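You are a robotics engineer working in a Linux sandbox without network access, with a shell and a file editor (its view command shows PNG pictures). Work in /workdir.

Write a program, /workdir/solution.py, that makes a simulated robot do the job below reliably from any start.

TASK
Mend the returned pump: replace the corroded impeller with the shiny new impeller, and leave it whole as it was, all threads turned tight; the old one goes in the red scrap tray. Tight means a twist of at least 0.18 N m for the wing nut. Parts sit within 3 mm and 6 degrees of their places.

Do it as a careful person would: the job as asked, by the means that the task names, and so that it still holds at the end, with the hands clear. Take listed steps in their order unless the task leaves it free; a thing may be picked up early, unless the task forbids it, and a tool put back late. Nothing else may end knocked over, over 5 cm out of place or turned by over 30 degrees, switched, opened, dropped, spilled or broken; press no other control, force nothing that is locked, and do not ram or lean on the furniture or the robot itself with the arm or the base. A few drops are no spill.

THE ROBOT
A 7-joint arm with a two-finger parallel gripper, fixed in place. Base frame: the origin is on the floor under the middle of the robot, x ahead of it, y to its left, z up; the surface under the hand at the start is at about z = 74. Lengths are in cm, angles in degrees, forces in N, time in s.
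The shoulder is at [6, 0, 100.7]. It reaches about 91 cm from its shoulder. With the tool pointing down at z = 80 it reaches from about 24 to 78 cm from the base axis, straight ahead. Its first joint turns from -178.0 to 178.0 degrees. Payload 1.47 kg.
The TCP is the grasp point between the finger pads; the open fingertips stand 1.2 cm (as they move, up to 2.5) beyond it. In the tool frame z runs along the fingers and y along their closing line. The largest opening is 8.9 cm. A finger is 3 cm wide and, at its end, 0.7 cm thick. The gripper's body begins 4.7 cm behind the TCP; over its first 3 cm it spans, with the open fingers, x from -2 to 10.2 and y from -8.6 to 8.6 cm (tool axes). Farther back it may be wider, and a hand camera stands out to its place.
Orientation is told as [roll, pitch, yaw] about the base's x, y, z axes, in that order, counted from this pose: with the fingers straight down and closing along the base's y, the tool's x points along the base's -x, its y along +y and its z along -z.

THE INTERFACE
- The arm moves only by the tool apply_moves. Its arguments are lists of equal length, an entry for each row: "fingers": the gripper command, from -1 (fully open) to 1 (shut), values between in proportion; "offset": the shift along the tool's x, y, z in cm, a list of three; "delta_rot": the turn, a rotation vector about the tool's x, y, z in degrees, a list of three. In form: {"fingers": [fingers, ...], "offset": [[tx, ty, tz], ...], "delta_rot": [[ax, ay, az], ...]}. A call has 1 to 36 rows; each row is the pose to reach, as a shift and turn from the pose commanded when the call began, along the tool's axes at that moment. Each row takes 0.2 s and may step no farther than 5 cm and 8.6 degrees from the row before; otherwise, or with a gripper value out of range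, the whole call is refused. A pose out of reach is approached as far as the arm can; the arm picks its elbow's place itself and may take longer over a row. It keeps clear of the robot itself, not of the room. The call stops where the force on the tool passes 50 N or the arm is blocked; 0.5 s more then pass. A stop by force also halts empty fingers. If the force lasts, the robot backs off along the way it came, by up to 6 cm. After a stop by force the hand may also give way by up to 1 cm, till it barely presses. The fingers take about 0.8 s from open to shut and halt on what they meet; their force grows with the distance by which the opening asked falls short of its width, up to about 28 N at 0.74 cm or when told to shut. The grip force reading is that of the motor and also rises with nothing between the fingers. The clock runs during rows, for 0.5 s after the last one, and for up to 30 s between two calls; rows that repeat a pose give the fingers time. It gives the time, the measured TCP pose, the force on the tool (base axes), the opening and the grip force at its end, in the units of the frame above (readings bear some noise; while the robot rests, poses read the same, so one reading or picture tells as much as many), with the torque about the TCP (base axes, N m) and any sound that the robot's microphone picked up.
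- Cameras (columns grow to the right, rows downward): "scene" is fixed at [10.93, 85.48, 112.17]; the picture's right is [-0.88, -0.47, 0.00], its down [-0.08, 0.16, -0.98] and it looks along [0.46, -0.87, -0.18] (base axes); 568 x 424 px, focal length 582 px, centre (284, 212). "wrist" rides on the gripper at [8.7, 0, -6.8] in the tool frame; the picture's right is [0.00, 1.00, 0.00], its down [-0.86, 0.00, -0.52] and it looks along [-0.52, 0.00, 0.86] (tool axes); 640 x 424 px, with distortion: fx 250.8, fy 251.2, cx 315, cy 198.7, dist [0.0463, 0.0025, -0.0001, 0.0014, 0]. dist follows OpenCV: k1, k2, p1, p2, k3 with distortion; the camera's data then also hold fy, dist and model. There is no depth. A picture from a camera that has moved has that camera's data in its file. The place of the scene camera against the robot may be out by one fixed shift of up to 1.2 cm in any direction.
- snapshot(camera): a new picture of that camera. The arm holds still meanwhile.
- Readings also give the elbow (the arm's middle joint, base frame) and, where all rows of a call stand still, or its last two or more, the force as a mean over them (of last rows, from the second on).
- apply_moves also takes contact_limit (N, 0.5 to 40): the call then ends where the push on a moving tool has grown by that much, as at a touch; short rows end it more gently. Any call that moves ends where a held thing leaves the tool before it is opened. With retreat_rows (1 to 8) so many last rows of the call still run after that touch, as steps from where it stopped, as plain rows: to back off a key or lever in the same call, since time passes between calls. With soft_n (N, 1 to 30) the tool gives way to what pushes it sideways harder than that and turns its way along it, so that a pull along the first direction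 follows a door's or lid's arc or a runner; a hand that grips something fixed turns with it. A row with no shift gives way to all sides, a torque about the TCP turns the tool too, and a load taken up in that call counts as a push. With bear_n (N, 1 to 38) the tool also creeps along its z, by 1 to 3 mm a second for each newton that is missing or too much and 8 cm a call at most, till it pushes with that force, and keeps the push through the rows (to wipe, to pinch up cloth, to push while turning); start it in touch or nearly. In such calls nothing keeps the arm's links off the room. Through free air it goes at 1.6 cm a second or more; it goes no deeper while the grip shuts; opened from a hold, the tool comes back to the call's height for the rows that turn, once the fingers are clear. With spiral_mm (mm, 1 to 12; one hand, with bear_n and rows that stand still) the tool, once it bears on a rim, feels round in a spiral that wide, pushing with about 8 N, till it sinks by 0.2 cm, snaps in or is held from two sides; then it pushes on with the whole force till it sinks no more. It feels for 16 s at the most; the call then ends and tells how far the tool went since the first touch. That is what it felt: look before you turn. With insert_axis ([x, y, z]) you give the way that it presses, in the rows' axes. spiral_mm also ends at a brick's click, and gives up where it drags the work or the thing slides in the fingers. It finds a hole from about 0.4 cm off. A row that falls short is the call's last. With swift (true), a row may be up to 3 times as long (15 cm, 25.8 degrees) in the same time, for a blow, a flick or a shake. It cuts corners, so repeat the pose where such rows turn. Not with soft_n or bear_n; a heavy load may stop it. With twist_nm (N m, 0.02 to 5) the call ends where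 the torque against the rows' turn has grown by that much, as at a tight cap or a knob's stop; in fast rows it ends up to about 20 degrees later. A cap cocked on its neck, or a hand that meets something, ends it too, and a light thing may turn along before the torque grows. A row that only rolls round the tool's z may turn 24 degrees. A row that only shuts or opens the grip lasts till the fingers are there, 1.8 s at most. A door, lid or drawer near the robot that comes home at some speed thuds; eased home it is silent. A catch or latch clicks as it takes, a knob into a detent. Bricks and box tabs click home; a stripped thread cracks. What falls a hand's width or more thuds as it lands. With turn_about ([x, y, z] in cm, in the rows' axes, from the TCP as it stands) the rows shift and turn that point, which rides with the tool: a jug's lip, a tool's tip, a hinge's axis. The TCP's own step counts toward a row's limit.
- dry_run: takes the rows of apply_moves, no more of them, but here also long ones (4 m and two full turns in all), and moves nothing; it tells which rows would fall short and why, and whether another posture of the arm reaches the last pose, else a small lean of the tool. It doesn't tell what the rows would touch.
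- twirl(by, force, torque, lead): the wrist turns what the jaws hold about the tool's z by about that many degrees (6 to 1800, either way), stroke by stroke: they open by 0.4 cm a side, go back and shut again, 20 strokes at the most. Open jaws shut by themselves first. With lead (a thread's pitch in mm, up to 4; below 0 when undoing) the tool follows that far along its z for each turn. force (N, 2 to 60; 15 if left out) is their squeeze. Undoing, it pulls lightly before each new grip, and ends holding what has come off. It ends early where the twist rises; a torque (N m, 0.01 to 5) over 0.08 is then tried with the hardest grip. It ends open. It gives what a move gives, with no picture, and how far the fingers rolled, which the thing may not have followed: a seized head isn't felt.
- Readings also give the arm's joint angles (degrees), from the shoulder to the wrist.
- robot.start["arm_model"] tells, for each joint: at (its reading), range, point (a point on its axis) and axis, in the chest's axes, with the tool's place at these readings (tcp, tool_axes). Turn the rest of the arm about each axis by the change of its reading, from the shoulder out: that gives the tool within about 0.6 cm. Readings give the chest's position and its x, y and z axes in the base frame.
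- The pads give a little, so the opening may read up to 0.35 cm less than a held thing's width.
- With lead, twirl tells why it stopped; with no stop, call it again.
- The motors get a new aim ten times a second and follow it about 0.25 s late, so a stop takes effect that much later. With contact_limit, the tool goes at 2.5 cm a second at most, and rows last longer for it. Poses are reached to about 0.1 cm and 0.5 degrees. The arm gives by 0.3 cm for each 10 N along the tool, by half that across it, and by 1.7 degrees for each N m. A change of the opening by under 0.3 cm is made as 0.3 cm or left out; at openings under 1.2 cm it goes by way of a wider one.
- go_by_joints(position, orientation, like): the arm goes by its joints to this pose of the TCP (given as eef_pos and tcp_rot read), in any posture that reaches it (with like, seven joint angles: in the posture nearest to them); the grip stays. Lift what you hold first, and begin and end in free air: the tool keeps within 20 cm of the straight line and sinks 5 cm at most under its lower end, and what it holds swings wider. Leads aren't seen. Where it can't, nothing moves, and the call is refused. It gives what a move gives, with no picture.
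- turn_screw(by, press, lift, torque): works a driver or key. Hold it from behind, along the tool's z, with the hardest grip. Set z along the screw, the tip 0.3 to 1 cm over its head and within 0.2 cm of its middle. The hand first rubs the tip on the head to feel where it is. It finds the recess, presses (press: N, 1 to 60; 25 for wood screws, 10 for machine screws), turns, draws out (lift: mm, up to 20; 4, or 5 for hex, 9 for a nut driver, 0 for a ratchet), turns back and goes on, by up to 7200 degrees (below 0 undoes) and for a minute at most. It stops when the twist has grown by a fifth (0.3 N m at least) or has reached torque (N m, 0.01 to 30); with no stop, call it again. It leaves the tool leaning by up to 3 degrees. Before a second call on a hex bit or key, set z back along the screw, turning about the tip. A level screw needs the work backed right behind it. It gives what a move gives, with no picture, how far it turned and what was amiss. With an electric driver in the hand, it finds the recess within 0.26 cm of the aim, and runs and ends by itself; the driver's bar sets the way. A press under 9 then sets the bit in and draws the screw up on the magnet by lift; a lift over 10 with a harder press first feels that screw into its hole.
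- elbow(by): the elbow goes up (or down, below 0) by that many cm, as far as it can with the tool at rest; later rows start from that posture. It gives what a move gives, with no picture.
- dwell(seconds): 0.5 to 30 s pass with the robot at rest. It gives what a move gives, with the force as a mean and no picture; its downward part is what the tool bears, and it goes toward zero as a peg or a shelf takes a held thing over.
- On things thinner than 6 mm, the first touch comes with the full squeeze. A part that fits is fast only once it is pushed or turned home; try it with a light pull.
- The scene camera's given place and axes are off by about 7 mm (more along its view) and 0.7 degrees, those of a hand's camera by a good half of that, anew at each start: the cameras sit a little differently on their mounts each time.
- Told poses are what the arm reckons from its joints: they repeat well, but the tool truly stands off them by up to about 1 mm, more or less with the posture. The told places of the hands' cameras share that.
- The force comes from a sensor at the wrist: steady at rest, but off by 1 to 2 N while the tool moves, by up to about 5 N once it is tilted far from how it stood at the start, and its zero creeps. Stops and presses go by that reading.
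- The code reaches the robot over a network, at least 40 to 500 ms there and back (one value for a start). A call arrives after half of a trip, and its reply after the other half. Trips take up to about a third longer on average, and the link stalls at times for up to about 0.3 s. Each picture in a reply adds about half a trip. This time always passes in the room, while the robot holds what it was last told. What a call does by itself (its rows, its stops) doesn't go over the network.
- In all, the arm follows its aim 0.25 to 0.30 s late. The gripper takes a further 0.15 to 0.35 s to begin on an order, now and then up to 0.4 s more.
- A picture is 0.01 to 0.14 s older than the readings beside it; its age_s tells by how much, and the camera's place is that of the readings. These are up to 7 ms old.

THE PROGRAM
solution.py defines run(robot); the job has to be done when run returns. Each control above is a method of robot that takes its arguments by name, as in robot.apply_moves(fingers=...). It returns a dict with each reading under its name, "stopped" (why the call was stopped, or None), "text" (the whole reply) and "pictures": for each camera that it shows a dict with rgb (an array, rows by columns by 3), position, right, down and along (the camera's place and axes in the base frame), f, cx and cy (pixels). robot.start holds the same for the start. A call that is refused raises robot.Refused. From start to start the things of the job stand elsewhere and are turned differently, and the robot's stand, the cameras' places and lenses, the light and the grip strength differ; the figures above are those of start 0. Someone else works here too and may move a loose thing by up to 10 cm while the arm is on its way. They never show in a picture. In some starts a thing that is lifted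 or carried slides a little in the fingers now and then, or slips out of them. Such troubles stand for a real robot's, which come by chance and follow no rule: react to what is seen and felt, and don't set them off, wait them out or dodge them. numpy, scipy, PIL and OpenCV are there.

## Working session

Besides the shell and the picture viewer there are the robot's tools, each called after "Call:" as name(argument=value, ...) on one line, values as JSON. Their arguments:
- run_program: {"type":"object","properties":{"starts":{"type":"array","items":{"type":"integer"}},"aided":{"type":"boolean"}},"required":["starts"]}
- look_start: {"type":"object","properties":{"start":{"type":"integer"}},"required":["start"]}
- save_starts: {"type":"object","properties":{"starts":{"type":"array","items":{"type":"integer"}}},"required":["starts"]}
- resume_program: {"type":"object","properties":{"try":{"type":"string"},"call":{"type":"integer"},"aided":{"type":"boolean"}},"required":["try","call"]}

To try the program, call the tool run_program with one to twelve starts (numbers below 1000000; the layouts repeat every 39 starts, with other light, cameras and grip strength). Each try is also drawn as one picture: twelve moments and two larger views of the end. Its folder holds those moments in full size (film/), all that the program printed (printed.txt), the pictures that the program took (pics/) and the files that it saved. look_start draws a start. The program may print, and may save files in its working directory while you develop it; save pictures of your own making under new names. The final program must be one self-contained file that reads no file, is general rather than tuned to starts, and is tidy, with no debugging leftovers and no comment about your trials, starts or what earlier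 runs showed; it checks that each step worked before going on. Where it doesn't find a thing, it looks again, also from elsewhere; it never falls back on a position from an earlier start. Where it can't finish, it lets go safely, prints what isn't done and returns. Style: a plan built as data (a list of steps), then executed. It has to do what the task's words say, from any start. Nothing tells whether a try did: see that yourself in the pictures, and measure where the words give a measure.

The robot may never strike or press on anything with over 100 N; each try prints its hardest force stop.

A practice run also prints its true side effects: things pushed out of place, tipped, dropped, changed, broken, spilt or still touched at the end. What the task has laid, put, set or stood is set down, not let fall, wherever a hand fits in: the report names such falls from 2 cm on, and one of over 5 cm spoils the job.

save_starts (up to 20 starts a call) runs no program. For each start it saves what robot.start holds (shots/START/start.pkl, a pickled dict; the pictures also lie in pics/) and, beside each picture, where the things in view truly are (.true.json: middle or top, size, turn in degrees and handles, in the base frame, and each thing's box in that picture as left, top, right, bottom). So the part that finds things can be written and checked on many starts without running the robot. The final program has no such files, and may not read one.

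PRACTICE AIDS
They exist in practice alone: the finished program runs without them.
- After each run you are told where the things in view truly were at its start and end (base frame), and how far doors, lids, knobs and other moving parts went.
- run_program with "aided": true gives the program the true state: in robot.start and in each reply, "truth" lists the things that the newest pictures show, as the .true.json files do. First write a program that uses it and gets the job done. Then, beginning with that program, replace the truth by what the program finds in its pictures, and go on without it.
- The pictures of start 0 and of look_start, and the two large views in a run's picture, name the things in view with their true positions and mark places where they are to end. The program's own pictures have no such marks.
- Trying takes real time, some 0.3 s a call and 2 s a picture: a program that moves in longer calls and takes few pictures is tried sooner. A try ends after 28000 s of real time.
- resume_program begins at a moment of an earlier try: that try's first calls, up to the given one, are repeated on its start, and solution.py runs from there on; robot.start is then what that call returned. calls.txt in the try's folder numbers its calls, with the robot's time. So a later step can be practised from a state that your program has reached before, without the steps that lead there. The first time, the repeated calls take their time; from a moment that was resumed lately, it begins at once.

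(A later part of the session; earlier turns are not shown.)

```bash
cd /workdir && cat src/c_bench.py src/d_arm.py
```

```text
def crossing(views, pixels):
    """The point nearest to the rays through a pixel of each view, and how far it misses them."""
    rays = [view.ray(uv) for view, uv in zip(views, pixels)]
    across = [np.eye(3) - np.outer(ray, ray) / (ray @ ray) for ray in rays]
    point = np.linalg.solve(sum(across), sum(a @ view.pose.p for a, view in zip(across, views)))
    return point, max(np.linalg.norm(a @ (point - view.pose.p)) for a, view in zip(across, views))


def patches(view, shape, bench):
    """The middles of the patches that have a shape's colour and about its size."""
    mask = cv2.morphologyEx(view.mask[shape.colour], cv2.MORPH_CLOSE, disc(2)).astype(np.uint8)
    _, _, stats, centres = cv2.connectedComponentsWithStats(mask)
    for stat, centre in zip(stats[1:], centres[1:]):
        if stat[cv2.CC_STAT_AREA] > 15:
            pose = standing(level(view.point_at(centre, bench + shape.height / 2), bench), 0.0)
            area = paint(view.outlines(shape.pieces, pose), view.size).sum()
            if 0.2 * area < stat[cv2.CC_STAT_AREA] < 6 * area:
                yield centre


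def upright_attitudes(shape):
    return [turn(z=a) for a in ([0.0] if shape.bore else np.arange(0, shape.period, 7.5))]


def fallen_attitudes(shape):
    spins = [0.0] if shape.bore else np.arange(0, shape.period, 30.0)
    return [turn(*(tilt * heading(way))) @ turn(z=spin) for tilt in range(0, 181, 20) for spin in spins
            for way in np.linspace(0, 360, 1 + int(16 * np.sin(np.radians(tilt))), endpoint=False)]


def best_matches(views, shape, middle, attitudes, reach):
    """The attitudes in which a shape near a point covers its colour, best first.

    Each comes as its score, itself and the pixel of the shape's middle in each view.
    """
    trials = []
    for R in attitudes:
        pose = Pose(middle - R @ shape.middle, R)
        scores, shifts = zip(*(match(view, shape, pose, reach * view.scale_at(middle)) for view in views))
        trials.append((np.mean(scores), R, [view.pixels(middle) + shift for view, shift in zip(views, shifts)]))
    return sorted(trials, key=lambda trial: -trial[0])


def rated(views, shape, pose, freedom):
    """A pose refined by the edges, after a figure from 0 to 1 for how well it then fits."""
    pose, quality = refine(views, shape, pose, freedom)
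    overlap = np.mean([match(view, shape, pose, 1)[0] for view in views])
    return np.sqrt(quality * max(overlap, 0.0)), pose


def fit_part(views, shape, middle, bench):
    """How well a part fits near a point, and its pose: on the bench, raised, upside down or fallen."""
    yaw = () if shape.bore else (5,)
    flat = level(middle, bench + shape.height / 2)
    for reach in (0.7, 0.3):
        _, R, pixels = best_matches(views, shape, flat, upright_attitudes(shape), reach * shape.radius)[0]
        flat = np.mean([view.point_at(uv, flat[2]) for view, uv in zip(views, pixels)], axis=0)
    fits = [rated(views, shape, Pose(flat - shape.middle, R), (0, 1) + yaw)]
    if shape is TRAY or fits[0][0] > 0.85:
        return fits[0]

    def consider(pose, freedom, doubt):
        fit, pose = rated(views, shape, pose, freedom)
        if shape.lowest(pose) > bench - 0.5:
            fits.append((fit - doubt, pose))
        return pose

    for reach in (0.7, 0.3):
        _, R, pixels = best_matches(views, shape, middle, upright_attitudes(shape), reach * shape.radius)[0]
        middle = crossing(views, pixels)[0]
    raised = consider(Pose(middle - shape.middle, R), (0, 1, 2) + yaw, 0.03)
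    if shape is not NUT:
        consider(Pose(level(raised.p, bench + shape.height), raised.R @ turn(x=180)), (0, 1) + yaw, 0.0)
    if max(fit for fit, _ in fits) < (0.9 if shape.bore else 0.82):
        for _, R, pixels in best_matches(views, shape, middle, fallen_attitudes(shape), 0.4 * shape.radius)[:8]:
            consider(Pose(crossing(views, pixels)[0] - R @ shape.middle, R), range(6), 0.06)
    return max(fits, key=lambda trial: trial[0])


class BenchMap:
    """Where the bench has been seen bare, and how far its free room reaches."""
    HALF, CELL = 50.0, 0.5

    def __init__(self, middle):
        self.middle = middle
        self.points = grid(middle, self.HALF, self.CELL)
        self.from_middle = self.distances_from(middle)
        self.bare = np.zeros(self.from_middle.shape, bool)
        self.low = self.from_middle < 12.0
        self.room = np.zeros(self.bare.shape, np.float32)

    def bare_in(self, view):
        light = cv2.GaussianBlur(np.log(view.light + 10), (0, 0), 1.2)
        slope = np.hypot(cv2.Sobel(light, cv2.CV_32F, 1, 0), cv2.Sobel(light, cv2.CV_32F, 0, 1)) / 8
        plain = (slope < 0.016) & (cv2.blur(view.tint, (5, 5)) < 0.075) & (view.open > 0)
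        plain = cv2.morphologyEx(plain.astype(np.uint8), cv2.MORPH_OPEN, disc(3))
        labels = cv2.connectedComponents(plain, connectivity=4)[1].astype(np.float32)
        labels = sample(labels, view.pixels(self.points), cv2.INTER_NEAREST).astype(int)
        seed = self.bare if self.bare.any() else np.abs(self.from_middle - 12.0) < 2.0
        share = np.bincount(labels[seed], minlength=labels.max() + 1) / np.maximum(np.bincount(labels.ravel()), 1)
        counts = np.bincount(labels[seed], minlength=labels.max() + 1)
        share[0] = counts[0] = 0
        return (labels > 0) & ((labels == counts.argmax()) | (share[labels] > 0.7))

    def add(self, view):
        self.bare |= self.bare_in(view)
        uv = view.pixels(self.points)
        self.low |= (sample(view.mask["red"], uv) > 0.5)
        region = cv2.morphologyEx((self.bare | self.low).astype(np.uint8), cv2.MORPH_CLOSE, disc(4))
        outlines = cv2.findContours(region, cv2.RETR_EXTERNAL, cv2.CHAIN_APPROX_SIMPLE)[0]
        region = cv2.drawContours(np.zeros_like(region), [max(outlines, key=cv2.contourArea)], 0, 1, -1)
        self.room = self.distances(region) - self.distances(1 - region)

    def distances(self, region):
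        return cv2.distanceTransform(region.astype(np.uint8), cv2.DIST_L2, 5) * self.CELL

    def distances_from(self, p):
        return np.linalg.norm(self.points[..., :2] - p[:2], axis=2)

    def room_at(self, points):
        """How far inside the free room the worst of some points lies."""
        cells = (np.atleast_2d(points)[:, :2] - self.middle[:2] + self.HALF) / self.CELL
        column, row = np.clip(np.round(cells).astype(int), 0, len(self.room) - 1).T
        return self.room[row, column].min()


# ---------------------------------------------------------------- the arm

class Arm:
    """Moves of the tool, given in the base frame."""

    def __init__(self, robot):
        self.robot, self.reading = robot, robot.start
        self.camera = Camera()
        self.pose = self.measured
        self.opening = self.gap

    @property
    def measured(self):
        R = Rotation.from_euler("xyz", self.reading["tcp_rot"], degrees=True).as_matrix()
        return Pose(np.array(self.reading["eef_pos"], float), R @ POINTING_DOWN)

    @property
    def gap(self):
        return self.reading["finger_gap"]

    @property
    def twist(self):
        return self.reading["wrist_torque"][2]

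    def follow(self, poses, **guards):
        """Runs through poses, one a row. Tells whether a guard or a force stopped it."""
        fingers = float(np.clip(1 - 2 * self.opening / WIDEST, -1, 1))
        for first in range(0, len(poses), 36):
            part = poses[first:first + 36]
            rows = [self.pose.inverse() @ pose for pose in part]
            self.reading = self.robot.apply_moves(
                fingers=[fingers] * len(rows), offset=[row.p.tolist() for row in rows],
                delta_rot=[turn_vector(row.R).tolist() for row in rows], **guards)
            stop, text = self.reading["stopped"] or "", self.reading["text"]
            if "row's line" in stop:
                way, gone = part[-1].p - self.pose.p, self.measured.p - self.pose.p
                share = np.clip(gone @ way / max(way @ way, 1e-9), 0, 1)
                self.pose = Pose(self.pose.p + share * way, part[int(share * (len(part) - 1))].R)
            elif stop or "bear_n" in guards or "out of reach" in text:
                self.pose = self.measured
            else:
                self.pose = part[-1]
            if "left the tool" in stop:
                raise Setback("a part slipped out of the fingers")
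            if stop:
                return True
        return False

    def move(self, goal, step=3.0, rest=1, **guards):
        """A straight move, the wrist turning the way that keeps it inside its range."""
        start = self.pose
        spin = wrap(bearing(goal.p) - bearing(start.p)) - (wrist_angle(goal) - wrist_angle(start))
        lean = turn_vector(start.R.T @ turn(z=-spin) @ goal.R)
        count = max(1, int(np.ceil(max(np.linalg.norm(goal.p - start.p) / step,
                                       (abs(spin) + np.linalg.norm(lean)) / 8.0))))
        shares = [(i + 1) / count for i in range(count)] + [1.0] * rest
        return self.follow([Pose(start.p + t * (goal.p - start.p), turn(z=t * spin) @ start.R @ turn(*(t * lean)))
                            for t in shares], **guards)

    def trim(self, goal):
        """In free air, takes out what the measured pose lacks of a goal."""
        if angle_between(self.measured, goal) > 0.8:
            self.pose = self.measured
            self.move(goal)
        if np.linalg.norm(self.measured.p - goal.p) > 0.07:
            self.pose = Pose(self.measured.p, self.pose.R)
            self.move(goal)
        if np.linalg.norm(self.measured.p - goal.p) > 0.6:
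            raise Setback("the arm falls short of its goal")

    def come_to_rest(self):
        self.follow([self.pose] * 2)
        self.pose = Pose(level(self.pose.p, self.measured.p[2]), self.pose.R)

    def lower(self, by, limit=2.5, step=0.12):
        """Goes down till it touches; tells whether it did."""
        return self.move(self.pose.raised(-by), step=step, rest=0, contact_limit=limit)

    def roll(self, angle, **guards):
        """Turns the wrist, clockwise as seen from above."""
        count = max(1, int(np.ceil(abs(angle) / 22.5)))
        return self.follow([self.pose.turned(-angle * (i + 1) / count) for i in range(count)], **guards)

    def bear(self, force, **guards):
        return self.follow([self.pose] * 5, bear_n=force, insert_axis=(-UP @ self.pose.R).tolist(), **guards)

    def grip(self, opening):
        self.opening = opening
        self.follow([self.pose])

    def swing_to(self, goal):
        """Goes by the joints, into the posture with the elbow up."""
        angles = Rotation.from_matrix(goal.R @ POINTING_DOWN).as_euler("xyz", degrees=True)
        self.reading = self.robot.go_by_joints(
            position=goal.p.tolist(), orientation=angles.tolist(),
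            like=[float(bearing(goal.p)), 20, 0, 90, 0, 70, float(wrist_angle(goal))])
        self.pose = self.measured if self.reading["stopped"] else goal
        self.follow([self.pose])

    def straighten(self):
        if abs(self.reading["joint angles"][2]) > 25:
            self.reading = self.robot.elbow(by=15)

    def look(self, hidden=()):
        picture = self.robot.snapshot(camera="wrist")["pictures"]["wrist"]
        return View(picture, self.measured, self.gap, self.camera, hidden)
```

```bash
cd /workdir && sed -n 1,360p src/e_job.py
```

```text
# ---------------------------------------------------------------- the job

@dataclass(eq=False)
class Part:
    name: str
    shape: Shape
    mounted: bool = False
    pose: Pose = None          # where it was last seen or left
    home: Pose = None          # its place on the pump
    hold: Pose = None          # its pose in the tool frame, while it is held
    makeshift: bool = False    # the hold is no good for fitting it
    askew: bool = False        # it is not held as was meant
    failed_grasps: list = field(default_factory=list)


class Job:
    def __init__(self, robot):
        self.arm = Arm(robot)
        self.bench = START_SURFACE
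        self.pump = self.map = self.hub_top = None
        self.nuts = [Part(f"wing nut {k + 1}", NUT, mounted=True) for k in range(3)]
        self.cover = Part("cover", COVER, mounted=True)
        self.old = Part("corroded impeller", OLD_IMPELLER, mounted=True)
        self.new = Part("new impeller", NEW_IMPELLER)
        self.tray = Part("scrap tray", TRAY)
        self.parts = self.nuts + [self.cover, self.old, self.new, self.tray]

    # -- getting about

    def above(self, tool):
        """The tool raised till the whole hand, and what it holds, is clear of the pump."""
        lacking = [TRAVEL_HEIGHT - FINGERTIP - tool(hand_points(0.0))[:, 2].min()]
        lacking += [CARRY_HEIGHT - part.shape.lowest(tool @ part.hold) for part in self.parts if part.hold]
        return within_reach(tool.raised(max(0.0, self.bench + max(lacking))))

    def square_over(self, p):
        """The tool at a point with its camera to the side, whichever side is nearer."""
        return tool_with_wrist(p, np.copysign(90.0, wrist_angle(self.arm.pose)))

    def rise(self):
        arm = self.arm
        if self.above(arm.pose).p[2] > arm.pose.p[2] + 0.5:
            arm.move(self.above(arm.pose), rest=0)
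        if is_leaning(arm.pose):
            arm.move(self.above(tool_at(arm.pose.p, arm.pose.yaw)))

    def travel(self, tool):
        """Up, across, and down again with a guard."""
        arm = self.arm
        if apart(arm.pose.p, tool.p) > 1.0 or angle_between(arm.pose, tool) > 10:
            self.rise()
            for station in [tool_at(tool.p, tool.yaw), tool] if is_leaning(tool) else [tool]:
                if arm.move(self.above(station)):
                    raise Setback("the arm met something on its way")
                arm.straighten()
        self.descend(tool)

    def descend(self, tool):
        arm = self.arm
        if tool.p[2] < arm.pose.p[2] - 0.3 and arm.move(tool, step=0.5, contact_limit=5):
            raise Setback("the hand met something on its way down")
        if np.linalg.norm(arm.pose.p - tool.p) > 0.01:
            arm.move(tool)

    def approach(self, tool):
        self.travel(tool)
        self.arm.trim(tool)

    def obstacles(self, part, floor):
        """Upright cylinders round all else that stands over a level: x, y, radius, top."""
        pieces = [self.pump(piece) for piece in PUMP_PIECES]
        for other in self.parts:
            if other is not part and other.pose:
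                pieces += map(other.pose, TRAY_RIM if other is self.tray else other.shape.pieces)
        cylinders = np.array([cylinder_round(piece) for piece in pieces])
        return cylinders[cylinders[:, 3] > floor + 0.3]

    def crowding(self, tool, opening, obstacles):
        """A cost for how near the open hand comes to obstacles and to room that was not seen free."""
        points = tool(hand_points(opening))
        beside = np.linalg.norm(points[:, None, :2] - obstacles[:, :2], axis=2) - obstacles[:, 2]
        gap = np.maximum(beside, points[:, 2:] - obstacles[:, 3]).min(initial=np.inf)
        return 8 * max(0, 1.2 - gap) ** 2 + max(0, 3 - self.map.room_at(points))

    def strain(self, tool):
        """A cost for how awkward a pose is for the arm."""
        wrist, tilt = wrist_angle(tool), 180 - tool.tilt
        forearm_low = tilt > STEEP and abs(wrist) < 45.0
        if forearm_low or abs(wrist) > WRIST_RANGE or reach_margin(tool.raised(2.0)) < 0:
            return np.inf
        return 0.1 * tilt + 0.01 * max(0, abs(wrist) - 100) + 0.002 * abs(wrist - wrist_angle(self.arm.pose))

    def probe(self, p, expected):
        """The height of a top, felt with the shut fingertips."""
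        arm = self.arm
        self.rise()
        arm.grip(0.0)
        self.travel(self.above(self.square_over(p)))
        if not arm.lower(arm.pose.p[2] - FINGERTIP - expected - 1.0, limit=4, step=0.4):
            if not arm.lower(4.0, step=0.08):
                raise Setback("nothing was felt where the pump's top should be")
        top = arm.measured.p[2] - FINGERTIP + 0.04
        arm.move(arm.pose.raised(0.6), rest=0)
        return top

    # -- finding things

    def look(self, sought=None):
        """A picture, without the held part and whatever could be taken for the sought one."""
        hidden = []
        for part in self.parts:
            if part.hold:
                hidden += map(self.arm.measured @ part.hold, part.shape.pieces)
            elif sought not in (None, part) and part.pose and part.shape.colour in ("brass", "brown"):
                hidden += map(part.pose, part.shape.pieces)
        if sought is self.cover and apart(sought.pose.p, self.pump.p) > 1.0:
            hidden.append(self.pump(HOUSING))
        return self.arm.look(hidden)

    def hover(self, spot, height, wrist):
        """Goes to where the camera has a spot a little ahead of it."""
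        tool = tool_with_wrist(level(spot, self.bench + height), wrist)
        self.travel(within_reach(tool.shifted((CAMERA_OFFSET - 0.4 * height) * heading(tool.yaw))))

    def find_pump(self):
        arm = self.arm
        arm.grip(0.0)
        height = max(arm.pose.p[2], self.bench + SURVEY_HEIGHT)
        for direction, (out, wrist) in product((0, -35, 35, -70, 70), ((62, 150.0), (56, 90.0), (56, -90.0))):
            arm.swing_to(within_reach(tool_with_wrist(level(out * heading(direction), height), wrist)))
            arm.camera.grey = None
            for guess in pump_candidates([arm.look()], level(60 * heading(direction), self.bench), 32.0):
                if self.measure_pump(guess):
                    return
        raise Failure("no pump was seen")

    def measure_pump(self, guess):
        """Looks at a likely pump from all sides and feels its height; tells whether it is one."""
        arm = self.arm

        def view_from(back, ahead, height, wrist):
            tool = tool_with_wrist(guess.p - back * heading(bearing(guess.p)) + height * UP, wrist)
            self.travel(within_reach(tool.shifted(ahead * heading(tool.yaw))))
            return arm.look()

        arm.camera.grey = None
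        views = [view_from(6, 2, SURVEY_HEIGHT, wrist) for wrist in (90, -90)]
        guess = next(pump_candidates(views, guess.p, 6.0), None)
        if not guess:
            return False
        views += [view_from(back, 4, TRAVEL_HEIGHT + 0.5, wrist)
                  for back, wrist in ((9, -90), (0, -90), (0, 0), (0, 90), (9, 90))]
        knob = COVER_SEAT + COVER.height
        for felt in (False, True):
            if felt:
                self.bench = self.probe(guess.p, self.bench + knob) - knob
            guess, nut_poses = calibrate(views, standing(level(guess.p, self.bench), guess.yaw), arm.camera)
            if not guess:
                arm.camera.error = np.zeros(6)
                self.rise()
                return False
        self.pump = guess
        for nut, pose in zip(self.nuts, nut_poses):
            nut.pose = nut.home = pose
        self.cover.pose = self.cover.home = self.pump.raised(COVER_SEAT)
        self.map = BenchMap(self.pump.p)
        for view in views:
            self.map.add(view)
        return True

    def places_to_look(self, part):
        """Where a part was last, then the patches of its colour that show from high up all round."""
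        middle = (part.pose or self.pump).p
        if part.pose:
            yield middle
        for direction, distance in ((0, 0), (90, 20), (-90, 20), (180, 18), (135, 30), (-135, 30)):
            spot = middle + distance * heading(bearing(middle) + direction)
            for wrist in sorted((90, -90), key=lambda angle: abs(angle - wrist_angle(self.arm.pose))):
                self.hover(spot, SURVEY_HEIGHT, wrist)
                view = self.look(part)
                self.map.add(view)
                spots = [view.point_at(uv, self.bench + 1.0) for uv in patches(view, part.shape, self.bench)]
                yield from sorted((p for p in spots if self.map.room_at(p) > 0), key=lambda p: apart(p, middle))[:2]
        if part is self.cover:
            part.pose = part.home
            yield part.home.p

    def examine(self, part, spot):
        """Looks at a spot from two sides; notes the part's pose and tells whether it is near there."""
        shape, wrists = part.shape, (-90.0, 90.0)
        if 4.0 < apart(spot, self.pump.p) < 12.5:
            facing_pump = wrist_angle(tool_at(spot, bearing(self.pump.p - spot)))
            wrists = [np.clip(wrap(facing_pump + side), -150, 150) for side in (-45, 45)]
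        views = []
        for wrist in sorted(wrists, key=lambda angle: abs(angle - wrist_angle(self.arm.pose))):
            self.hover(spot, TRAVEL_HEIGHT + max(0, 1.4 * shape.radius - 4), wrist)
            views.append(self.look(part))
        crossings = [crossing(views, pair) for pair in product(*(patches(view, shape, self.bench) for view in views))]
        middles = [p for p, miss in crossings if miss < 0.3 * shape.radius
                   and -shape.radius < p[2] - self.bench < TRAVEL_HEIGHT and self.map.room_at(p) > 0]
        for middle in sorted(middles, key=lambda p: apart(p, spot))[:2]:
            fit, pose = fit_part(views, shape, middle, self.bench)
            if fit > 0.55:
                turns = [pose @ standing(np.zeros(3), a) for a in np.arange(0, 360, shape.period)]
                part.pose = min(turns, key=lambda turned: angle_between(turned, part.pose or pose))
                return True
        return False

    def locate(self, part):
        """Finds a part, and notes whether it sits on its stud, studs or shaft."""
        for spot in self.places_to_look(part):
            if self.examine(part, spot) and (apart(part.pose.p, spot) < 4.0 or self.examine(part, part.pose.p)):
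                pose, home = part.pose, part.home
                part.mounted = bool(home and apart(pose.p, home.p) < 0.4 and pose.p[2] < home.p[2] + 1.2)
                return
        raise Failure(f"the {part.name} was not found")

    def measure(self, part):
        """Brings a part's pose up to date from where the hand is; tells whether it is there."""
        shape, view = part.shape, self.look(part)
        middle = part.pose(shape.middle)
        attitudes = [turn(z=a) @ part.pose.R for a in ([0] if shape.bore else range(-16, 17, 8))]
        _, R, (uv,) = best_matches([view], shape, middle, attitudes, 1.0)[0]
        pose = Pose(view.point_at(uv, middle[2]) - R @ shape.middle, R)
        if shape.bore and pose.tilt < 1:
            pose = standing(pose.p, hexagon_yaw(view, pose(shape.height * UP)))
        fit, pose = rated([view], shape, pose, (0, 1) if shape.bore else (0, 1, 5))
        if fit < (0.7 if shape is TRAY else 0.5):
            return False
        part.pose = pose
        return True

    # -- handling

    def best_grasp(self, part):
        obstacles = self.obstacles(part, part.shape.lowest(part.pose))

        def cost(grasp):
            tool = grasp.tool
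            if np.isinf(self.strain(tool)):
                return np.inf
            hold = tool.inverse() @ part.pose
            total = self.strain(tool) + self.crowding(tool, grasp.opening, obstacles) + grasp.doubt
            if part is not self.old:
                total += 0.2 * max(0.0, tilt_at(righting_lean(part.shape, hold), hold) - 25.0)
            total += sum(12 * np.exp(-angle_between(tool, failed) / 25)
                         for failed in part.failed_grasps if apart(tool.p, failed.p) < 2.5)
            if part is self.cover:
                total += 0.05 * abs(abs(wrist_angle(part.home @ hold.inverse())) - 90)
            return total

        return cheapest(grasps(part.shape, part.pose), cost, f"the {part.name} cannot be reached")

    def close_on(self, part, width):
        """Shuts the fingers on a part and notes how it lies in them."""
        arm = self.arm
        before = arm.measured
        arm.grip(0.0)
        hold = before.inverse() @ part.pose
        part.hold, part.makeshift = Pose(hold.p * [1, 0, 1], hold.R), False
        part.askew = abs(arm.gap - width) > 0.15 + 0.08 * width
        if part.askew:
            raise Setback(f"the fingers missed the {part.name}")

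    def pick_up(self, part):
        arm = self.arm
        chosen = self.best_grasp(part)
        part.failed_grasps.append(chosen.tool)
        arm.grip(chosen.opening)
        self.travel(within_reach(chosen.tool.raised(4.0)))
        if not self.measure(part):
            raise Setback(f"the {part.name} is not where it was seen")
        grasp = min(grasps(part.shape, part.pose), default=chosen, key=lambda g: (
            angle_between(g.tool, chosen.tool) + 5 * np.linalg.norm(g.tool.p - chosen.tool.p)
            + 100 * abs(g.width - chosen.width)))
        self.descend(grasp.tool.backed(2.3))
        arm.trim(grasp.tool.backed(2.3))
        self.descend(grasp.tool.raised(0.4 * grasp.deep))
        if grasp.deep and arm.lower(0.9, limit=2, step=0.05):
            arm.move(arm.pose.raised(0.1))
        self.close_on(part, grasp.width)
        part.makeshift = grasp.doubt > 0
        part.failed_grasps.clear()
        self.lift(part)

    def still_held(self, part):
        return bool(part.hold) and self.arm.gap > 0.6 * part.shape.grip_width

    def lift(self, part):
        part.mounted = False
        self.arm.move(self.arm.pose.backed(1.5), step=0.5)
        if not self.still_held(part):
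            raise Setback(f"the {part.name} slipped out of the fingers")

    def let_go(self, part):
        arm = self.arm
        if part.hold:
            part.pose, part.hold = arm.measured @ part.hold, None
        arm.grip(max(arm.gap + 1.4, part.shape.opening))
        arm.move(within_reach(arm.pose.backed(max(4.0, part.shape.radius))))

    def free_spot(self, part):
        """A bare place near the pump where the hand has room."""
        bench, points = self.map, self.map.points
        radius = part.shape.radius
        space = np.minimum(bench.distances(bench.bare) - radius, bench.from_middle - 13.0 - radius / 2)
        for other in self.parts:
            if other is not part and other.pose and not other.mounted:
                space = np.minimum(space, bench.distances_from(other.pose.p) - other.shape.radius - radius - 1.0)
        out = np.hypot(points[..., 0], points[..., 1])
        cost = ((bench.from_middle + bench.distances_from(self.arm.pose.p)) / 2 + 10 * np.maximum(0, 3.5 - space)
                + 2 * np.maximum(0, 14 - bench.room) + np.maximum(0, 52 - out) + 3 * np.maximum(0, out - 70))
        best = np.unravel_index(cost.argmin(), cost.shape)
        if space[best] < 1.0:
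            raise Failure(f"there is no room on the bench for the {part.name}")
        return points[best]

    def resting_tool(self, part, spot, leans):
        """The tool's pose, at one of some leans, when the held part or a fingertip touches down at a spot."""
        tools, obstacles, opening = [], self.obstacles(part, self.bench), self.arm.gap + 1.6
        for yaw, lean in product(range(0, 360, 15), leans):
            tool = tool_at(np.zeros(3), yaw, lean)
            pose = tool @ part.hold
            lowest = min(part.shape.lowest(pose), tool(finger_pieces(opening)[0])[:, 2].min())
            tools.append(tool.shifted(spot - level(pose(part.shape.middle), lowest)))

        def cost(tool):
            sideways = 0.02 * part.makeshift * abs(abs(wrist_angle(tool)) - 70)
            tipped = 0.2 * abs(wrap((tool @ part.hold).tilt, 180.0))
            return self.strain(tool) + self.crowding(tool, opening, obstacles) + sideways + tipped

        return cheapest(tools, cost, f"the place for the {part.name} cannot be reached")

    def set_down(self, part, spot, leans):
        self.travel(self.resting_tool(part, spot, leans).raised(1.5))
        if not (self.still_held(part) and self.arm.lower(2.8)):
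            raise Setback(f"the {part.name} did not touch down")
        self.let_go(part)
        if part.pose.tilt < 40:
            part.pose = standing(level(part.pose.p, spot[2]), part.pose.yaw)

    def park(self, part):
        """Stands the held part on the bench; a fallen nut on the cover's knob, where the hand can lie level."""
        lean = 0.0 if part.askew else righting_lean(part.shape, part.hold)
        if lean > STEEP and part.shape is NUT:
            return self.set_down(part, self.cover.home(COVER.height * UP), [lean])
        spot = self.free_spot(part)
        try:
            self.set_down(part, spot, [lean])
        except Setback:
            self.map.bare &= self.map.distances_from(spot) > 1.0
            raise
        if not self.measure(part):
            self.locate(part)

    def scrap(self, part):
        self.travel(self.above(self.square_over(self.tray.pose.p)))
        if not self.measure(self.tray):
```

```bash
cd /workdir && sed -n 360,700p src/e_job.py; cat src/z_dev.py; cat mkflip.py mkover.py dd.py
```

```text
        if not self.measure(self.tray):
            self.locate(self.tray)
        floor = self.tray.pose(TRAY_FLOOR * UP)
        self.set_down(part, floor - heading(bearing(floor)), LEANS)
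        self.locate(self.tray)
        self.locate(part)
        x, y, z = self.tray.pose.inverse()(part.pose(part.shape.middle))
        if abs(x) > 5.5 or abs(y) > 4.0 or z > TRAY.height:
            raise Setback(f"the {part.name} is not in the tray")

    def recover(self, part):
        """Gets the hand clear after a mishap. A part that is still held is to be taken anew."""
        arm = self.arm
        part.makeshift = True
        caught = part.mounted or (self.still_held(part) and arm.move(
            within_reach(arm.pose.raised(2.5)), step=0.3, contact_limit=15))
        if caught or not self.still_held(part):
            self.let_go(part)
        self.rise()

    def carry(self, part, take_off, put):
        """Takes a part from the pump or the bench and puts it somewhere, afresh after any mishap."""
        mishap = None
        for _ in range(ATTEMPTS):
            try:
                if mishap:
                    self.recover(part)
                if not part.hold:
                    if mishap or not part.mounted:
                        self.locate(part)
                    (take_off if part.mounted else self.pick_up)(part)
                if put in (self.park, self.scrap) or not part.makeshift:
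                    return put(part)
                self.park(part)
                mishap = None
            except Setback as setback:
                mishap = setback
        raise Failure(str(mishap or f"the {part.name} could not be stood upright"))

    # -- the nuts

    def turn_nut(self, nut, wrist, twist):
        """Turns the held nut till the wrist is at an angle; tells whether a twist stopped it sooner.

        The hand's sway over half a turn shows where the stud is.
        """
        arm = self.arm
        before, angle = arm.measured.p, wrist - wrist_angle(arm.pose)
        stopped = arm.roll(angle, twist_nm=twist)
        if not stopped and abs(angle) > 150:
            nut.home = nut.home.shifted(level(0.4 * ((before + arm.measured.p) / 2 - nut.home.p), 0.0))
        return stopped

    def spin_nut(self, nut, wrist, twist=0.25):
        if self.turn_nut(nut, wrist, twist):
            raise Setback(f"the {nut.name} binds")

    def regrip_nut(self, nut, back, z):
        """Opens the fingers, turns the wrist back by half a turn, and shuts them on the wings."""
        arm = self.arm
        arm.grip(ROUND_THE_WINGS)
        arm.roll(back)
        arm.move(Pose(level(nut.home.p, z), arm.pose.R), rest=0)
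        arm.grip(0.0)
        if abs(arm.gap - NUT.grip_width) > 0.2:
            raise Setback(f"the fingers missed the {nut.name}")

    def comes_off(self):
        """A light pull on the held nut; the hand goes back if the thread still holds."""
        arm = self.arm
        start = arm.pose
        arm.move(start.raised(0.45), step=0.15, rest=2)
        if arm.reading["contact_force"][2] > -2.5:
            return True
        arm.move(start, rest=0)
        return False

    def unscrew(self, nut):
        arm = self.arm
        self.rise()
        arm.grip(ROUND_THE_WINGS)
        tool = tool_at(level(nut.home.p, nut.pose.p[2] + NUT.grip_height), nut.pose.yaw)
        self.approach(tool_with_wrist(tool.p, wrap(wrist_angle(tool) - 60.0, 180.0) + 60.0))
        self.close_on(nut, NUT.grip_width)
        threads_end = self.bench + STUD_TOP - PILOT_DEPTH + NUT.grip_height
        for stroke in range(2 * HALF_TURNS):
            left = threads_end - arm.pose.p[2]
            if left < 1.2 * PITCH and self.comes_off():
                nut.hold = Pose(np.array([0, 0, NUT.grip_height]), POINTING_DOWN)
                return self.lift(nut)
            if stroke:
                self.regrip_nut(nut, 180.0, min(arm.pose.p[2] + PITCH / 2, threads_end))
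            self.spin_nut(nut, -90.0, twist=0.25 if left < 3 * PITCH else 1.0)
        raise Failure(f"the {nut.name} does not come off")

    def screw_on(self, nut):
        arm = self.arm
        start = level(nut.home.p, self.bench + STUD_TOP - PILOT_DEPTH)
        tools = [standing(start, nut.home.yaw + a) @ nut.hold.inverse() for a in (33, 213)]
        tool = min(tools, key=lambda tool: abs(wrist_angle(tool) + 70.0))
        self.approach(tool.raised(1.2))
        arm.lower(1.6, limit=2, step=0.06)
        arm.come_to_rest()
        if arm.measured.p[2] > tool.p[2] + 0.2:
            arm.bear(5, spiral_mm=3)
            arm.come_to_rest()
        if abs(arm.measured.p[2] - tool.p[2]) > 0.2 or not self.still_held(nut):
            raise Setback(f"the {nut.name} did not go onto its stud")
        arm.move(Pose(level(arm.pose.p, tool.p[2] - 0.08), tool.R))
        self.spin_nut(nut, 90.0)
        self.regrip_nut(nut, -180.0, arm.pose.p[2] - PITCH / 2)
        self.spin_nut(nut, 90.0)
        if self.comes_off():
            raise Setback(f"the thread of the {nut.name} did not take")
        nut.mounted = True
        self.tighten(nut, 270.0 - wrist_angle(tool))

    def resists(self, twist):
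        """Turns the held nut on by small steps; tells whether it came to resist with a twist."""
        arm = self.arm
        while arm.twist < twist:
            if wrist_angle(arm.pose) > 150.0:
                return False
            arm.roll(np.clip((twist - arm.twist) / 0.02, 2.0, 10.0))
        return True

    def tighten(self, nut, turned):
        """Screws a started nut down and tight; it must take about as many turns as its thread has."""
        arm = self.arm
        seat = self.bench + NUT_SEAT + NUT.grip_height
        while turned < 180.0 * (HALF_TURNS + 4):
            self.regrip_nut(nut, -180.0, max(arm.pose.p[2] - PITCH / 2, seat - 0.05))
            begin = wrist_angle(arm.pose)
            stopped = self.turn_nut(nut, 90.0, twist=0.12)
            if turned + wrist_angle(arm.pose) - begin < 180.0 * (HALF_TURNS - 2.5):
                if stopped and self.resists(0.15):
                    raise Setback(f"the {nut.name} binds before it is down")
            elif stopped and self.resists(TIGHTENING_TWIST):
                self.let_go(nut)
                nut.pose = standing(nut.home.p, nut.pose.yaw)
                return
            turned += wrist_angle(arm.pose) - begin
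        raise Setback(f"the {nut.name} does not get tight")

    # -- the cover and the impellers

    def grasp_mounted(self, part):
        self.rise()
        self.arm.grip(part.shape.opening)
        part.pose = part.home.raised(max(0.0, part.pose.p[2] - part.home.p[2]))
        self.approach(self.square_over(part.pose(part.shape.grip_height * UP)))
        self.close_on(part, part.shape.grip_width)

    def pull_off(self, part):
        arm = self.arm
        self.grasp_mounted(part)
        clear = arm.pose.p[2] + part.home.p[2] - part.pose.p[2] + 2.1
        if part is self.cover:
            arm.move(Pose(level(arm.pose.p, clear), arm.pose.R), step=0.15)
        else:
            self.work_along(part, clear)
        if arm.measured.p[2] < clear - 0.4:
            raise Setback(f"the {part.name} is stuck")
        self.lift(part)

    def work_along(self, part, goal):
        """Moves a tight impeller along its shaft, twisting it to and fro under a light force."""
        arm = self.arm
        way, idle = np.sign(goal - arm.pose.p[2]), 0
        for _ in range(24):
            resistance = -way * arm.reading["contact_force"][2]
            left = goal - arm.pose.p[2]
            if idle > 2 or (abs(left) < 0.01 and resistance < 4):
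                return
            advance = np.clip(left, -0.3, 0.3) if resistance < 7 else 0.0
            held, grasp, before = arm.pose @ part.hold, part.hold.inverse(), arm.measured.p[2]
            arm.follow([held.raised(advance * min(1, (i + 1) / 12)).turned(twist) @ grasp
                        for i, twist in enumerate([6, 0, -6, 0] * 4 + [0])])
            idle = idle + 1 if abs(arm.measured.p[2] - before) < 0.04 else 0

    def look_into_pump(self):
        tool = self.square_over(level(self.pump.p, self.bench + 13.4))
        self.travel(tool.shifted(7.5 * heading(tool.yaw)))
        return self.look()

    def inspect_shaft(self):
        """Notes how high the old impeller sits and how the shaft's hexagon is turned."""
        hub = self.pump.p + (IMPELLER_SEAT + OLD_IMPELLER.height) * UP
        self.hub_top = self.probe(hub, hub[2])
        yaw = hexagon_yaw(self.look_into_pump(), hub - 0.5 * UP, bright=True)
        self.old.pose = self.old.home = self.new.home = standing(self.pump.p + IMPELLER_SEAT * UP, yaw)

    def offer(self, part, entry):
        """Brings the held part just over its studs or its shaft; gives the tool's pose at the seat."""
        def tool_for(angle):
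            return part.home.turned(angle) @ part.hold.inverse()

        tool = tool_for(cheapest(np.arange(0, 360, part.shape.period),
                                 lambda angle: self.strain(tool_for(angle)) + (part is self.cover) * angle,
                                 f"the place of the {part.name} cannot be reached"))
        self.approach(tool.raised(entry + 0.8))
        return tool

    def fit_impeller(self, part):
        arm = self.arm
        seat = self.offer(part, SHAFT_LENGTH).p[2]
        arm.lower(SHAFT_LENGTH + 1.2, limit=4, step=0.1)
        self.work_along(part, seat - 0.4)
        if arm.measured.p[2] > seat + SHAFT_LENGTH - 0.5:
            arm.bear(8, spiral_mm=4)
            self.work_along(part, seat - 0.4)
        if arm.measured.p[2] > seat + SHAFT_LENGTH - 0.5:
            raise Setback(f"the {part.name} did not go onto its shaft")
        part.mounted = True
        for _ in range(4):
            self.let_go(part)
            high = self.probe(part.home.p, self.hub_top) - self.hub_top
            part.pose = part.home.raised(high)
            yaw = hexagon_yaw(self.look_into_pump(), part.pose(part.shape.height * UP))
            askew = wrap(yaw - part.home.yaw, part.shape.period)
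            if abs(high) < 0.15 and abs(askew) < 3.5:
                part.pose = None
                return
            self.grasp_mounted(part)
            arm.move(arm.pose.turned(-askew))
            self.work_along(part, arm.pose.p[2] - high - 0.5)
        raise Setback(f"the {part.name} does not go home")

    def fit_cover(self, part):
        arm = self.arm
        entry = STUD_TOP - COVER_SEAT
        seat = self.offer(part, entry).p[2]
        arm.lower(entry + 1.4, limit=5, step=0.1)
        if arm.measured.p[2] > seat + 0.3:
            arm.bear(8, spiral_mm=4)
        if arm.measured.p[2] > seat + entry - 0.7:
            raise Setback("the cover did not go onto its studs")
        self.let_go(part)
        part.pose, part.mounted = part.home, True
        top = part.home.p[2] + COVER.height
        for push in (0, 10, 25):
            if push:
                arm.lower(1.0)
                arm.bear(push)
            if abs(self.probe(part.home.p, top) - top) < 0.15:
                return
        raise Setback("the cover does not go down")

    # -- the end

    def withdraw(self):
        self.hover(self.pump.p - 10 * heading(bearing(self.pump.p)), SURVEY_HEIGHT, 90.0)

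    def give_up(self):
        """Puts down what is held and takes the hand clear, as far as each of these still goes."""
        arm = self.arm
        for part in self.parts:
            with suppress(Failure, arm.robot.Refused):
                if part.hold:
                    self.recover(part)
                if part.hold:
                    self.set_down(part, self.free_spot(part), LEANS)
        with suppress(Failure, arm.robot.Refused):
            if any(map(self.still_held, self.parts)):
                arm.lower(arm.pose.p[2] - self.bench, limit=4, step=0.4)
            arm.grip(arm.gap + 1.4)
            self.rise()


def cheapest(choices, cost, otherwise):
    least, choice = min(((cost(choice), choice) for choice in choices), key=lambda pair: pair[0],
                        default=(np.inf, None))
    if np.isinf(least):
        raise Failure(otherwise)
    return choice


def plan(job):
    """The steps in order: (what it is, what does it, its arguments)."""
    return [
        ("find the pump", job.find_pump, ()),
        ("find the scrap tray", job.locate, (job.tray,)),
        ("find the new impeller", job.locate, (job.new,)),
        *[(f"take off {nut.name}", job.carry, (nut, job.unscrew, job.park)) for nut in job.nuts],
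        ("take off the cover", job.carry, (job.cover, job.pull_off, job.park)),
        ("see how the impeller sits", job.inspect_shaft, ()),
        ("put the corroded impeller in the scrap tray", job.carry, (job.old, job.pull_off, job.scrap)),
        ("fit the new impeller", job.carry, (job.new, job.pull_off, job.fit_impeller)),
        ("put the cover back", job.carry, (job.cover, job.pull_off, job.fit_cover)),
        *[(f"screw on {nut.name}", job.carry, (nut, job.unscrew, job.screw_on)) for nut in job.nuts],
        ("take the hand clear", job.withdraw, ()),
    ]


def execute(job, action, arguments):
    """Does a step, and begins it anew after a setback."""
    for _ in range(2):
        with suppress(Setback):
            return action(*arguments)
        job.rise()
    return action(*arguments)


def run(robot):
    job = Job(robot)
    steps = plan(job)
    for index, (name, action, arguments) in enumerate(steps):
        try:
            execute(job, action, arguments)
        except (Failure, robot.Refused) as trouble:
            job.give_up()
            print(f"Stopped at '{name}': {trouble}.")
            print("Not done: " + "; ".join(step[0] for step in steps[index:]) + ".")
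            return
    print("The pump is mended.")


# ================= practice wrapper =================
import pickle, traceback, time, functools
np.set_printoptions(precision=2, suppress=True, linewidth=200)
_log = open('log.txt', 'w')
def log(*a):
    _log.write(' '.join(str(x) for x in a) + '\n'); _log.flush()
_S = dict(job=None, n=0, snap=0, stack=[], truth=None)
def _fmt(x):
    if isinstance(x, Pose): return f'P({x.p[0]:.2f},{x.p[1]:.2f},{x.p[2]:.2f} y{wrap(x.yaw):.1f} t{min(x.tilt,180-x.tilt) if x.tilt>150 else x.tilt:.1f})'
    if isinstance(x, Part): return x.name
    if isinstance(x, Grasp): return f'G({_fmt(x.tool)} w{x.width:.1f} d{x.doubt:.1f} lean{righting_lean(NUT, x.tool.inverse()):.0f})'
    if isinstance(x, (tuple, list)): return '[' + ','.join(map(_fmt, x[:4])) + ']'
    if isinstance(x, (float, np.floating)): return f'{x:.2f}'
    if isinstance(x, (np.ndarray, int, bool, np.bool_, str)) or x is None: return str(x)
    return '.'
class _Robot:
    def __init__(s, r): s.r = r; s.start = r.start; s.Refused = r.Refused; s.last = r.start
    def __getattr__(s, name):
        def call(**kw):
            l = getattr(s.r, name)(**kw); _S['n'] += 1
            if name == 'snapshot':
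                k = _S['snap']; _S['snap'] += 1; job = _S['job']; P = l['pictures'][kw['camera']]
                held = [p for p in job.parts if p.hold]
                pickle.dump(dict(P=P, eef=s.last['eef_pos'], rot=s.last['tcp_rot'], gap=s.last['finger_gap'], truth=l.get('truth'), stack=list(_S['stack']),
                                 error=job.arm.camera.error, grey=job.arm.camera.grey, bench=job.bench, pump=job.pump and (job.pump.p, job.pump.R),
                                 poses={p.name: (p.pose.p, p.pose.R) for p in job.parts if p.pose},
                                 hidden=_S.get('hidden'), sought=_S.get('sought'), held=held and (held[0].name, held[0].hold.p, held[0].hold.R)), open(f'p{k:03d}.pkl', 'wb'))
                T = [(t['name'][:6], t.get('centre'), t['yaw'], t.get('tilt')) for t in l.get('truth') or [] if 'leaflet' not in t['name']]
                log(f'    #{_S["n"]} SNAP p{k:03d}', *T)
                return l
            s.last = l
            extra = [x for x in l['text'].split('\n') if x.split(':')[0] not in ('time_s','eef_pos','tcp_rot','contact_force','wrist_torque','finger_gap','grasp_force','joint angles','elbow','chest position','chest axes','mean force',"joints allow a turn about the tool's z of") and not x.startswith('stopped in')]
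            g = {k: (round(v, 2) if isinstance(v, float) else v) for k, v in kw.items() if k not in ('fingers', 'offset', 'delta_rot', 'insert_axis', 'like', 'position', 'orientation')}
            log(f'    #{_S["n"]}', name[:5], len(kw.get('fingers', [])), g or '', 't', l['time_s'], l['eef_pos'], l['tcp_rot'], 'F', l['contact_force'], 'T', l['wrist_torque'][2], 'E', int(l['elbow'][2]), 'gap', l['finger_gap'], l['grasp_force'],
                'J', [int(j) for j in l['joint angles']], ('STOP ' + l['stopped'][11:60]) if l['stopped'] else '', extra or '')
            return l
        return call
def _trace(f, name, method=True):
    @functools.wraps(f)
    def g(*a, **k):
        d = len(_S['stack']); _S['stack'].append(name)
        if method: log('>' * (d + 1), name, *map(_fmt, a[1:]))
        try: r = f(*a, **k)
        except BaseException as e:
            log('!' * (d + 1), name, repr(e)); raise
        finally: _S['stack'].pop()
        if r is not None or name == 'measure': log('<' * (d + 1), name, _fmt(r), *[_fmt(x.pose) for x in a[1:] if isinstance(x, Part) and x.pose])
        return r
    return g
for _n, _f in list(vars(Job).items()):
    if callable(_f) and _n not in ('__init__', 'above', 'rise', 'crowding', 'strain', 'obstacles', 'descend', 'travel', 'approach', 'regrip_nut', 'turn_nut', 'spin_nut', 'hover', 'look', 'square_over', 'places_to_look', 'still_held'): setattr(Job, _n, _trace(_f, _n))
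for _n in ('calibrate', 'rated', 'fit_part', 'hexagon_yaw'): globals()[_n] = _trace(globals()[_n], _n, False)
_look = Arm.look
def _look2(s, hidden=()): _S['hidden'] = list(hidden); return _look(s, hidden)
Arm.look = _look2
_jlook = Job.look
def _jlook2(s, sought=None): _S['sought'] = sought and sought.name; return _jlook(s, sought)
Job.look = _jlook2
_init = Job.__init__
def _init2(s, robot): _init(s, robot); _S['job'] = s
Job.__init__ = _init2
_run = run
def run(robot):
    try: _run(_Robot(robot))
    except Exception: log(traceback.format_exc()); print(traceback.format_exc()[-600:])
import re,sys,subprocess
run,seed,n=sys.argv[1],sys.argv[2],sys.argv[3]
L=open(f'runs/{run}/log.txt').read(); i=L.index('> carry new impeller'); H=L[:i]
call=re.findall(r'#(\d+) ',H)[-1]; p=int(re.findall(r'SNAP p(\d+)',H)[-1])
src=f'''SEED={seed}
rng=np.random.default_rng(SEED)
def setup(job):
    restore(job,"{run}",{p})
    job.old.home=job.new.home=standing(job.pump.p+IMPELLER_SEAT*UP,0.); job.old.mounted=False
def tumble(job, part):
    global LEANS
    arm=job.arm
    if part.hold: job.park(part)
    keep,LEANS=LEANS,(-24,)
    job.carry(part,job.pull_off,lambda p:None); LEANS=keep
    for _ in range(400):
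        a=bearing(job.pump.p)+180+rng.uniform(-110,110); r=rng.uniform(13,24); p=level(job.pump.p+r*heading(a),job.bench+rng.uniform(7.5,8.5))
        tool=tool_at(p,180+bearing(p)+rng.choice([-1,1])*rng.uniform(55,110),rng.uniform(76,88))
        if np.hypot(*p[:2])>48 and job.crowding(tool.raised(-6),7,job.obstacles(part,job.bench))<0.5 and np.isfinite(job.strain(tool)): break
    try: job.travel(tool)
    except Setback: pass
    part.pose,part.hold=arm.measured@part.hold,None
    arm.grip(arm.gap+4); arm.robot.dwell(seconds=2.0)
    log('DROP',part.name,f'r={{r:.1f}}')
    job.carry(part,job.pull_off,lambda p:None)
    log('RECOVERED',part.name)
def STEPS(job, drop, first): return [("r",setup,(job,))]+[("t",tumble,(job,job.new))]*{n}
'''
subprocess.run(['./mkr.sh',src]); print('resume',run,'call',call)
import re,sys,subprocess
run,seed,what,n=sys.argv[1:5]
lo,hi=(sys.argv[5:7] or ['0','8'])
L=open(f'runs/{run}/log.txt').read(); i=L.index('> carry new impeller'); H=L[:i]
call=re.findall(r'#(\d+) ',H)[-1]; p=int(re.findall(r'SNAP p(\d+)',H)[-1])
yaw=re.search(r'\n<< hexagon_yaw (\S+)',H).group(1)
src=f'''SEED={seed}
rng=np.random.default_rng(SEED)
def setup(job):
    restore(job,"{run}",{p})
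    job.old.home=job.new.home=standing(job.pump.p+IMPELLER_SEAT*UP,{yaw}); job.old.mounted=False
def fall(job, part):
    arm=job.arm
    if not part.hold: job.carry(part,job.pull_off,lambda p:None)
    r=rng.uniform({lo},{hi}); p=level(job.pump.p+r*heading(rng.uniform(0,360)),job.bench+15.5)
    try: job.travel(within_reach(tool_with_wrist(p,rng.uniform(-100,100))))
    except Setback: pass
    part.pose,part.hold=arm.measured@part.hold,None
    arm.grip(arm.gap+2); arm.robot.dwell(seconds=2.0); arm.move(arm.pose.raised(3))
    log('DROP',part.name,f'r={{r:.1f}}')
    job.carry(part,job.pull_off,lambda p:None)
    log('RECOVERED',part.name)
def STEPS(job, drop, first): return [("r",setup,(job,))]+[("t",fall,(job,job.{what}))]*{n}
'''
subprocess.run(['./mkr.sh',src]); print('resume',run,'call',call)
from lib import *
import re
def ev(run,maxn,only=None):
    L=open(f'{run}/log.txt').read().split('\n'); out=[]; cur=None; pump=None; k=-1
    for i,l in enumerate(L):
        if l.startswith('DROP'):
            k+=1; cur=[]; out.append(cur); need=l; cur.append(f'D{k} '+l[5:])
            j=next((j for j in range(i,len(L)) if 'SNAP' in L[j]),None)
            if j:
                v=loadp(f'{run}/'+re.search(r'SNAP (p\d+)',L[j]).group(1)+'.pkl'); name=l[5:].split(' r=')[0]; P=v.poses[name]
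                T=truth(v,{'wing':'wing nut','cove':'impeller cover','corr':'corroded','new ':'shiny'}[name[:4]])
                T=[t for t in T if all(apart(t['centre'],q.p)>0.3 for n,q in v.poses.items() if n!=name and n[:4]==name[:4])]
                for t in T[:1]: cur[0]+=f' -> r={apart(t["centre"],v.d["pump"][0]):.1f} z={t["centre"][2]-74:.1f} tilt={t.get("tilt")} '+L[j].split()[2]
            continue
        if cur is None: continue
        if l.startswith('RECOVERED'): cur.append('OK'); cur=None; continue
        m=re.match(r'<+ fit_part \[([\d.nan]+),P\(.*?,.*?,(.*?) y.* t(.*)\)',l)
        if m: cur.append(f'fit{m.group(1)}/z{float(m.group(2))-74:.1f}/t{float(m.group(3)):.0f}')
        m=re.match(r'<+ best_grasp G\(P\(.* t(.*?)\) w(.*?) d(.*?) ',l)
        if m: cur.append(f'G(t{float(m.group(1)):.0f},w{m.group(2)})')
        if re.match(r'>+ park',l): cur.append('park')
        if re.match(r'<+ examine False',l): cur.append('exF')
        if re.match(r'!+ ',l) and not L[i-1].startswith('!'):
            last=next(x for x in L[i::-1] if x.startswith('    #'))
            cur.append('!'+next((s for w,s in (('slipped','slip'),('missed','miss'),('way down','blocked'),('not where','gone'),('touch','notouch'),('its way','hit')) if w in l),l[-40:])+last.split()[0])
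    for c in out:
        if only is None or c[-1]!='OK' or len(c)>only: print('  ',*(c if len(c)<=maxn else c[:maxn]+['...',c[-1]]))
        else: print('  ',c[0],'OK')
if __name__=='__main__':
  for run in sorted(glob.glob(f'runs/{sys.argv[1]}_start*'),key=lambda r:int(r.split('start')[1])):
    print(run[5:]); ev(run,int(sys.argv[2]),int(sys.argv[3]) if len(sys.argv)>3 else None)
```

```bash
cd /workdir && cat mkr.sh; cat resume_test.py | head -60; cat lib.py; cat lg.sh; python3 mkflip.py 026_start72 2 6
```

```text
#!/bin/sh
cd /workdir; ./build.sh dev; cat resume_test.py >> solution.py; echo "$1" >> solution.py; python3 -m py_compile solution.py

# ---- resume test
def restore(job, run, upto):
    import glob
    fs = sorted(glob.glob(f'/workdir/runs/{run}/p*.pkl'))[:upto + 1]
    d = pickle.load(open(fs[-1], 'rb')); cam = job.arm.camera
    cam.error, cam.grey, job.bench, job.pump = d['error'], d['grey'], d['bench'], Pose(*d['pump'])
    job.map = BenchMap(job.pump.p)
    for f in fs[1:]:
        e = pickle.load(open(f, 'rb'))
        if e['stack'][-1] in ('measure_pump', 'locate'):
            tool = Pose(np.array(e['eef'], float), Rotation.from_euler('xyz', e['rot'], degrees=True).as_matrix() @ POINTING_DOWN)
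            job.map.add(View(e['P'], tool, e['gap'], cam, e['hidden'] or ()))
    for p in job.parts:
        p.pose = Pose(*d['poses'][p.name]) if p.name in d['poses'] else None
    for k, nut in enumerate(job.nuts):
        nut.home = standing(stud(job.pump, k, NUT_SEAT), 90.0)
    job.cover.home = job.pump.raised(COVER_SEAT)
    for p in job.parts: p.mounted = bool(p.pose and p.home and apart(p.pose.p, p.home.p) < 0.4)
def plan(job):
    arm = job.arm
    rng = np.random.default_rng(SEED)
    def nothing(p): pass
    def drop(part, lo, hi):
        a = bearing(job.pump.p) + 180 + rng.uniform(-70, 70); r = rng.uniform(lo, hi)
        tool = tool_with_wrist(level(job.pump.p + r * heading(a), job.bench + rng.uniform(6, 9)), rng.choice([-1,1]) * rng.uniform(0, 70))
        try: job.travel(tool_at(tool.p, tool.yaw, rng.uniform(20, 44)) @ Pose(np.zeros(3), turn(x=rng.choice([-25, 25]))))
        except Setback: pass
        part.pose, part.hold = arm.measured @ part.hold, None
        arm.grip(arm.gap + 2.5); arm.robot.dwell(seconds=1.0)
        log('DROP', part.name, f'r={r:.1f}')
        job.carry(part, job.unscrew, nothing)
        log('RECOVERED', part.name)
    def first(part):
        log('DROP', part.name, 'r=0'); job.carry(part, job.unscrew, nothing); log('RECOVERED', part.name)
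    return STEPS(job, drop, first)
import glob,pickle,os,sys,time
exec(''.join(open(f).read() for f in sorted(glob.glob('/workdir/src/[a-y]_*.py'))))
from mont import mont
from crop import crop
np.set_printoptions(precision=2,suppress=True,linewidth=200)
def tool_of(eef,rot): return Pose(np.array(eef,float),Rotation.from_euler('xyz',rot,degrees=True).as_matrix()@POINTING_DOWN)
def load(f,cam):
    d=pickle.load(open(f,'rb')); v=View(d['P'],tool_of(d['eef'],d['rot']),d.get('gap',4),cam,d.get('hidden') or ()); v.d=d; v.bgr=np.ascontiguousarray(d['P']['rgb'][...,::-1]); return v
def truth(v,name): return [t for t in v.d['truth'] if name in t['name']]
def over(v,polys,S=3,h=None,col=(0,255,0)):
    c=np.concatenate(polys); m=(c.min(0)+c.max(0))/2; h=h or (c.max(0)-c.min(0)).max()/2+8; S=S if S<20 else S/2/h
    im=crop(v.bgr,m[0],m[1],h,S)
    for q in polys: cv2.polylines(im,[np.round((q[hull_order(q)]-m+h)*S*16).astype(np.int32)],True,col,1,cv2.LINE_AA,4)
    return im
def masks(v):
    o=(v.bgr*0.5).astype(np.uint8)
    for k,c in dict(brass=(0,255,255),brown=(0,90,160),blue=(255,80,0),red=(0,0,255)).items(): o[v.mask[k]>0]=c
    cv2.drawContours(o,cv2.findContours(v.open,cv2.RETR_LIST,cv2.CHAIN_APPROX_NONE)[0],-1,(0,255,0),1)
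    return o
def loadp(f):
    d=pickle.load(open(f,'rb')); v=load(f,Camera(d['error'].copy(),d['grey'])); v.poses={k:Pose(*x) for k,x in d['poses'].items()}
    v.held=d['held'] and (d['held'][0],Pose(*d['held'][1:])); v.stack=d['stack']; return v
#!/bin/sh
# lg.sh run from to
awk "/#$2 /,/#$3 /" runs/$1/log.txt | grep -v -E "rated|^> |^>* (best_grasp|resting_tool|free_spot|measure|examine)" | sed -E "s/\('(shiny|impell|red sc|scrap|corrod)[^)]*\)//g; s/\('wing n', \[[^]]*, 83.1\][^)]*\)//g; s/ t [0-9.]+ / /; s/'contact_limit'/cl/; s/: the force on the tool changed by as much//; s/  +/ /g" | cut -c1-${4:-190}
1582 solution.py
resume 026_start72 call 339
```

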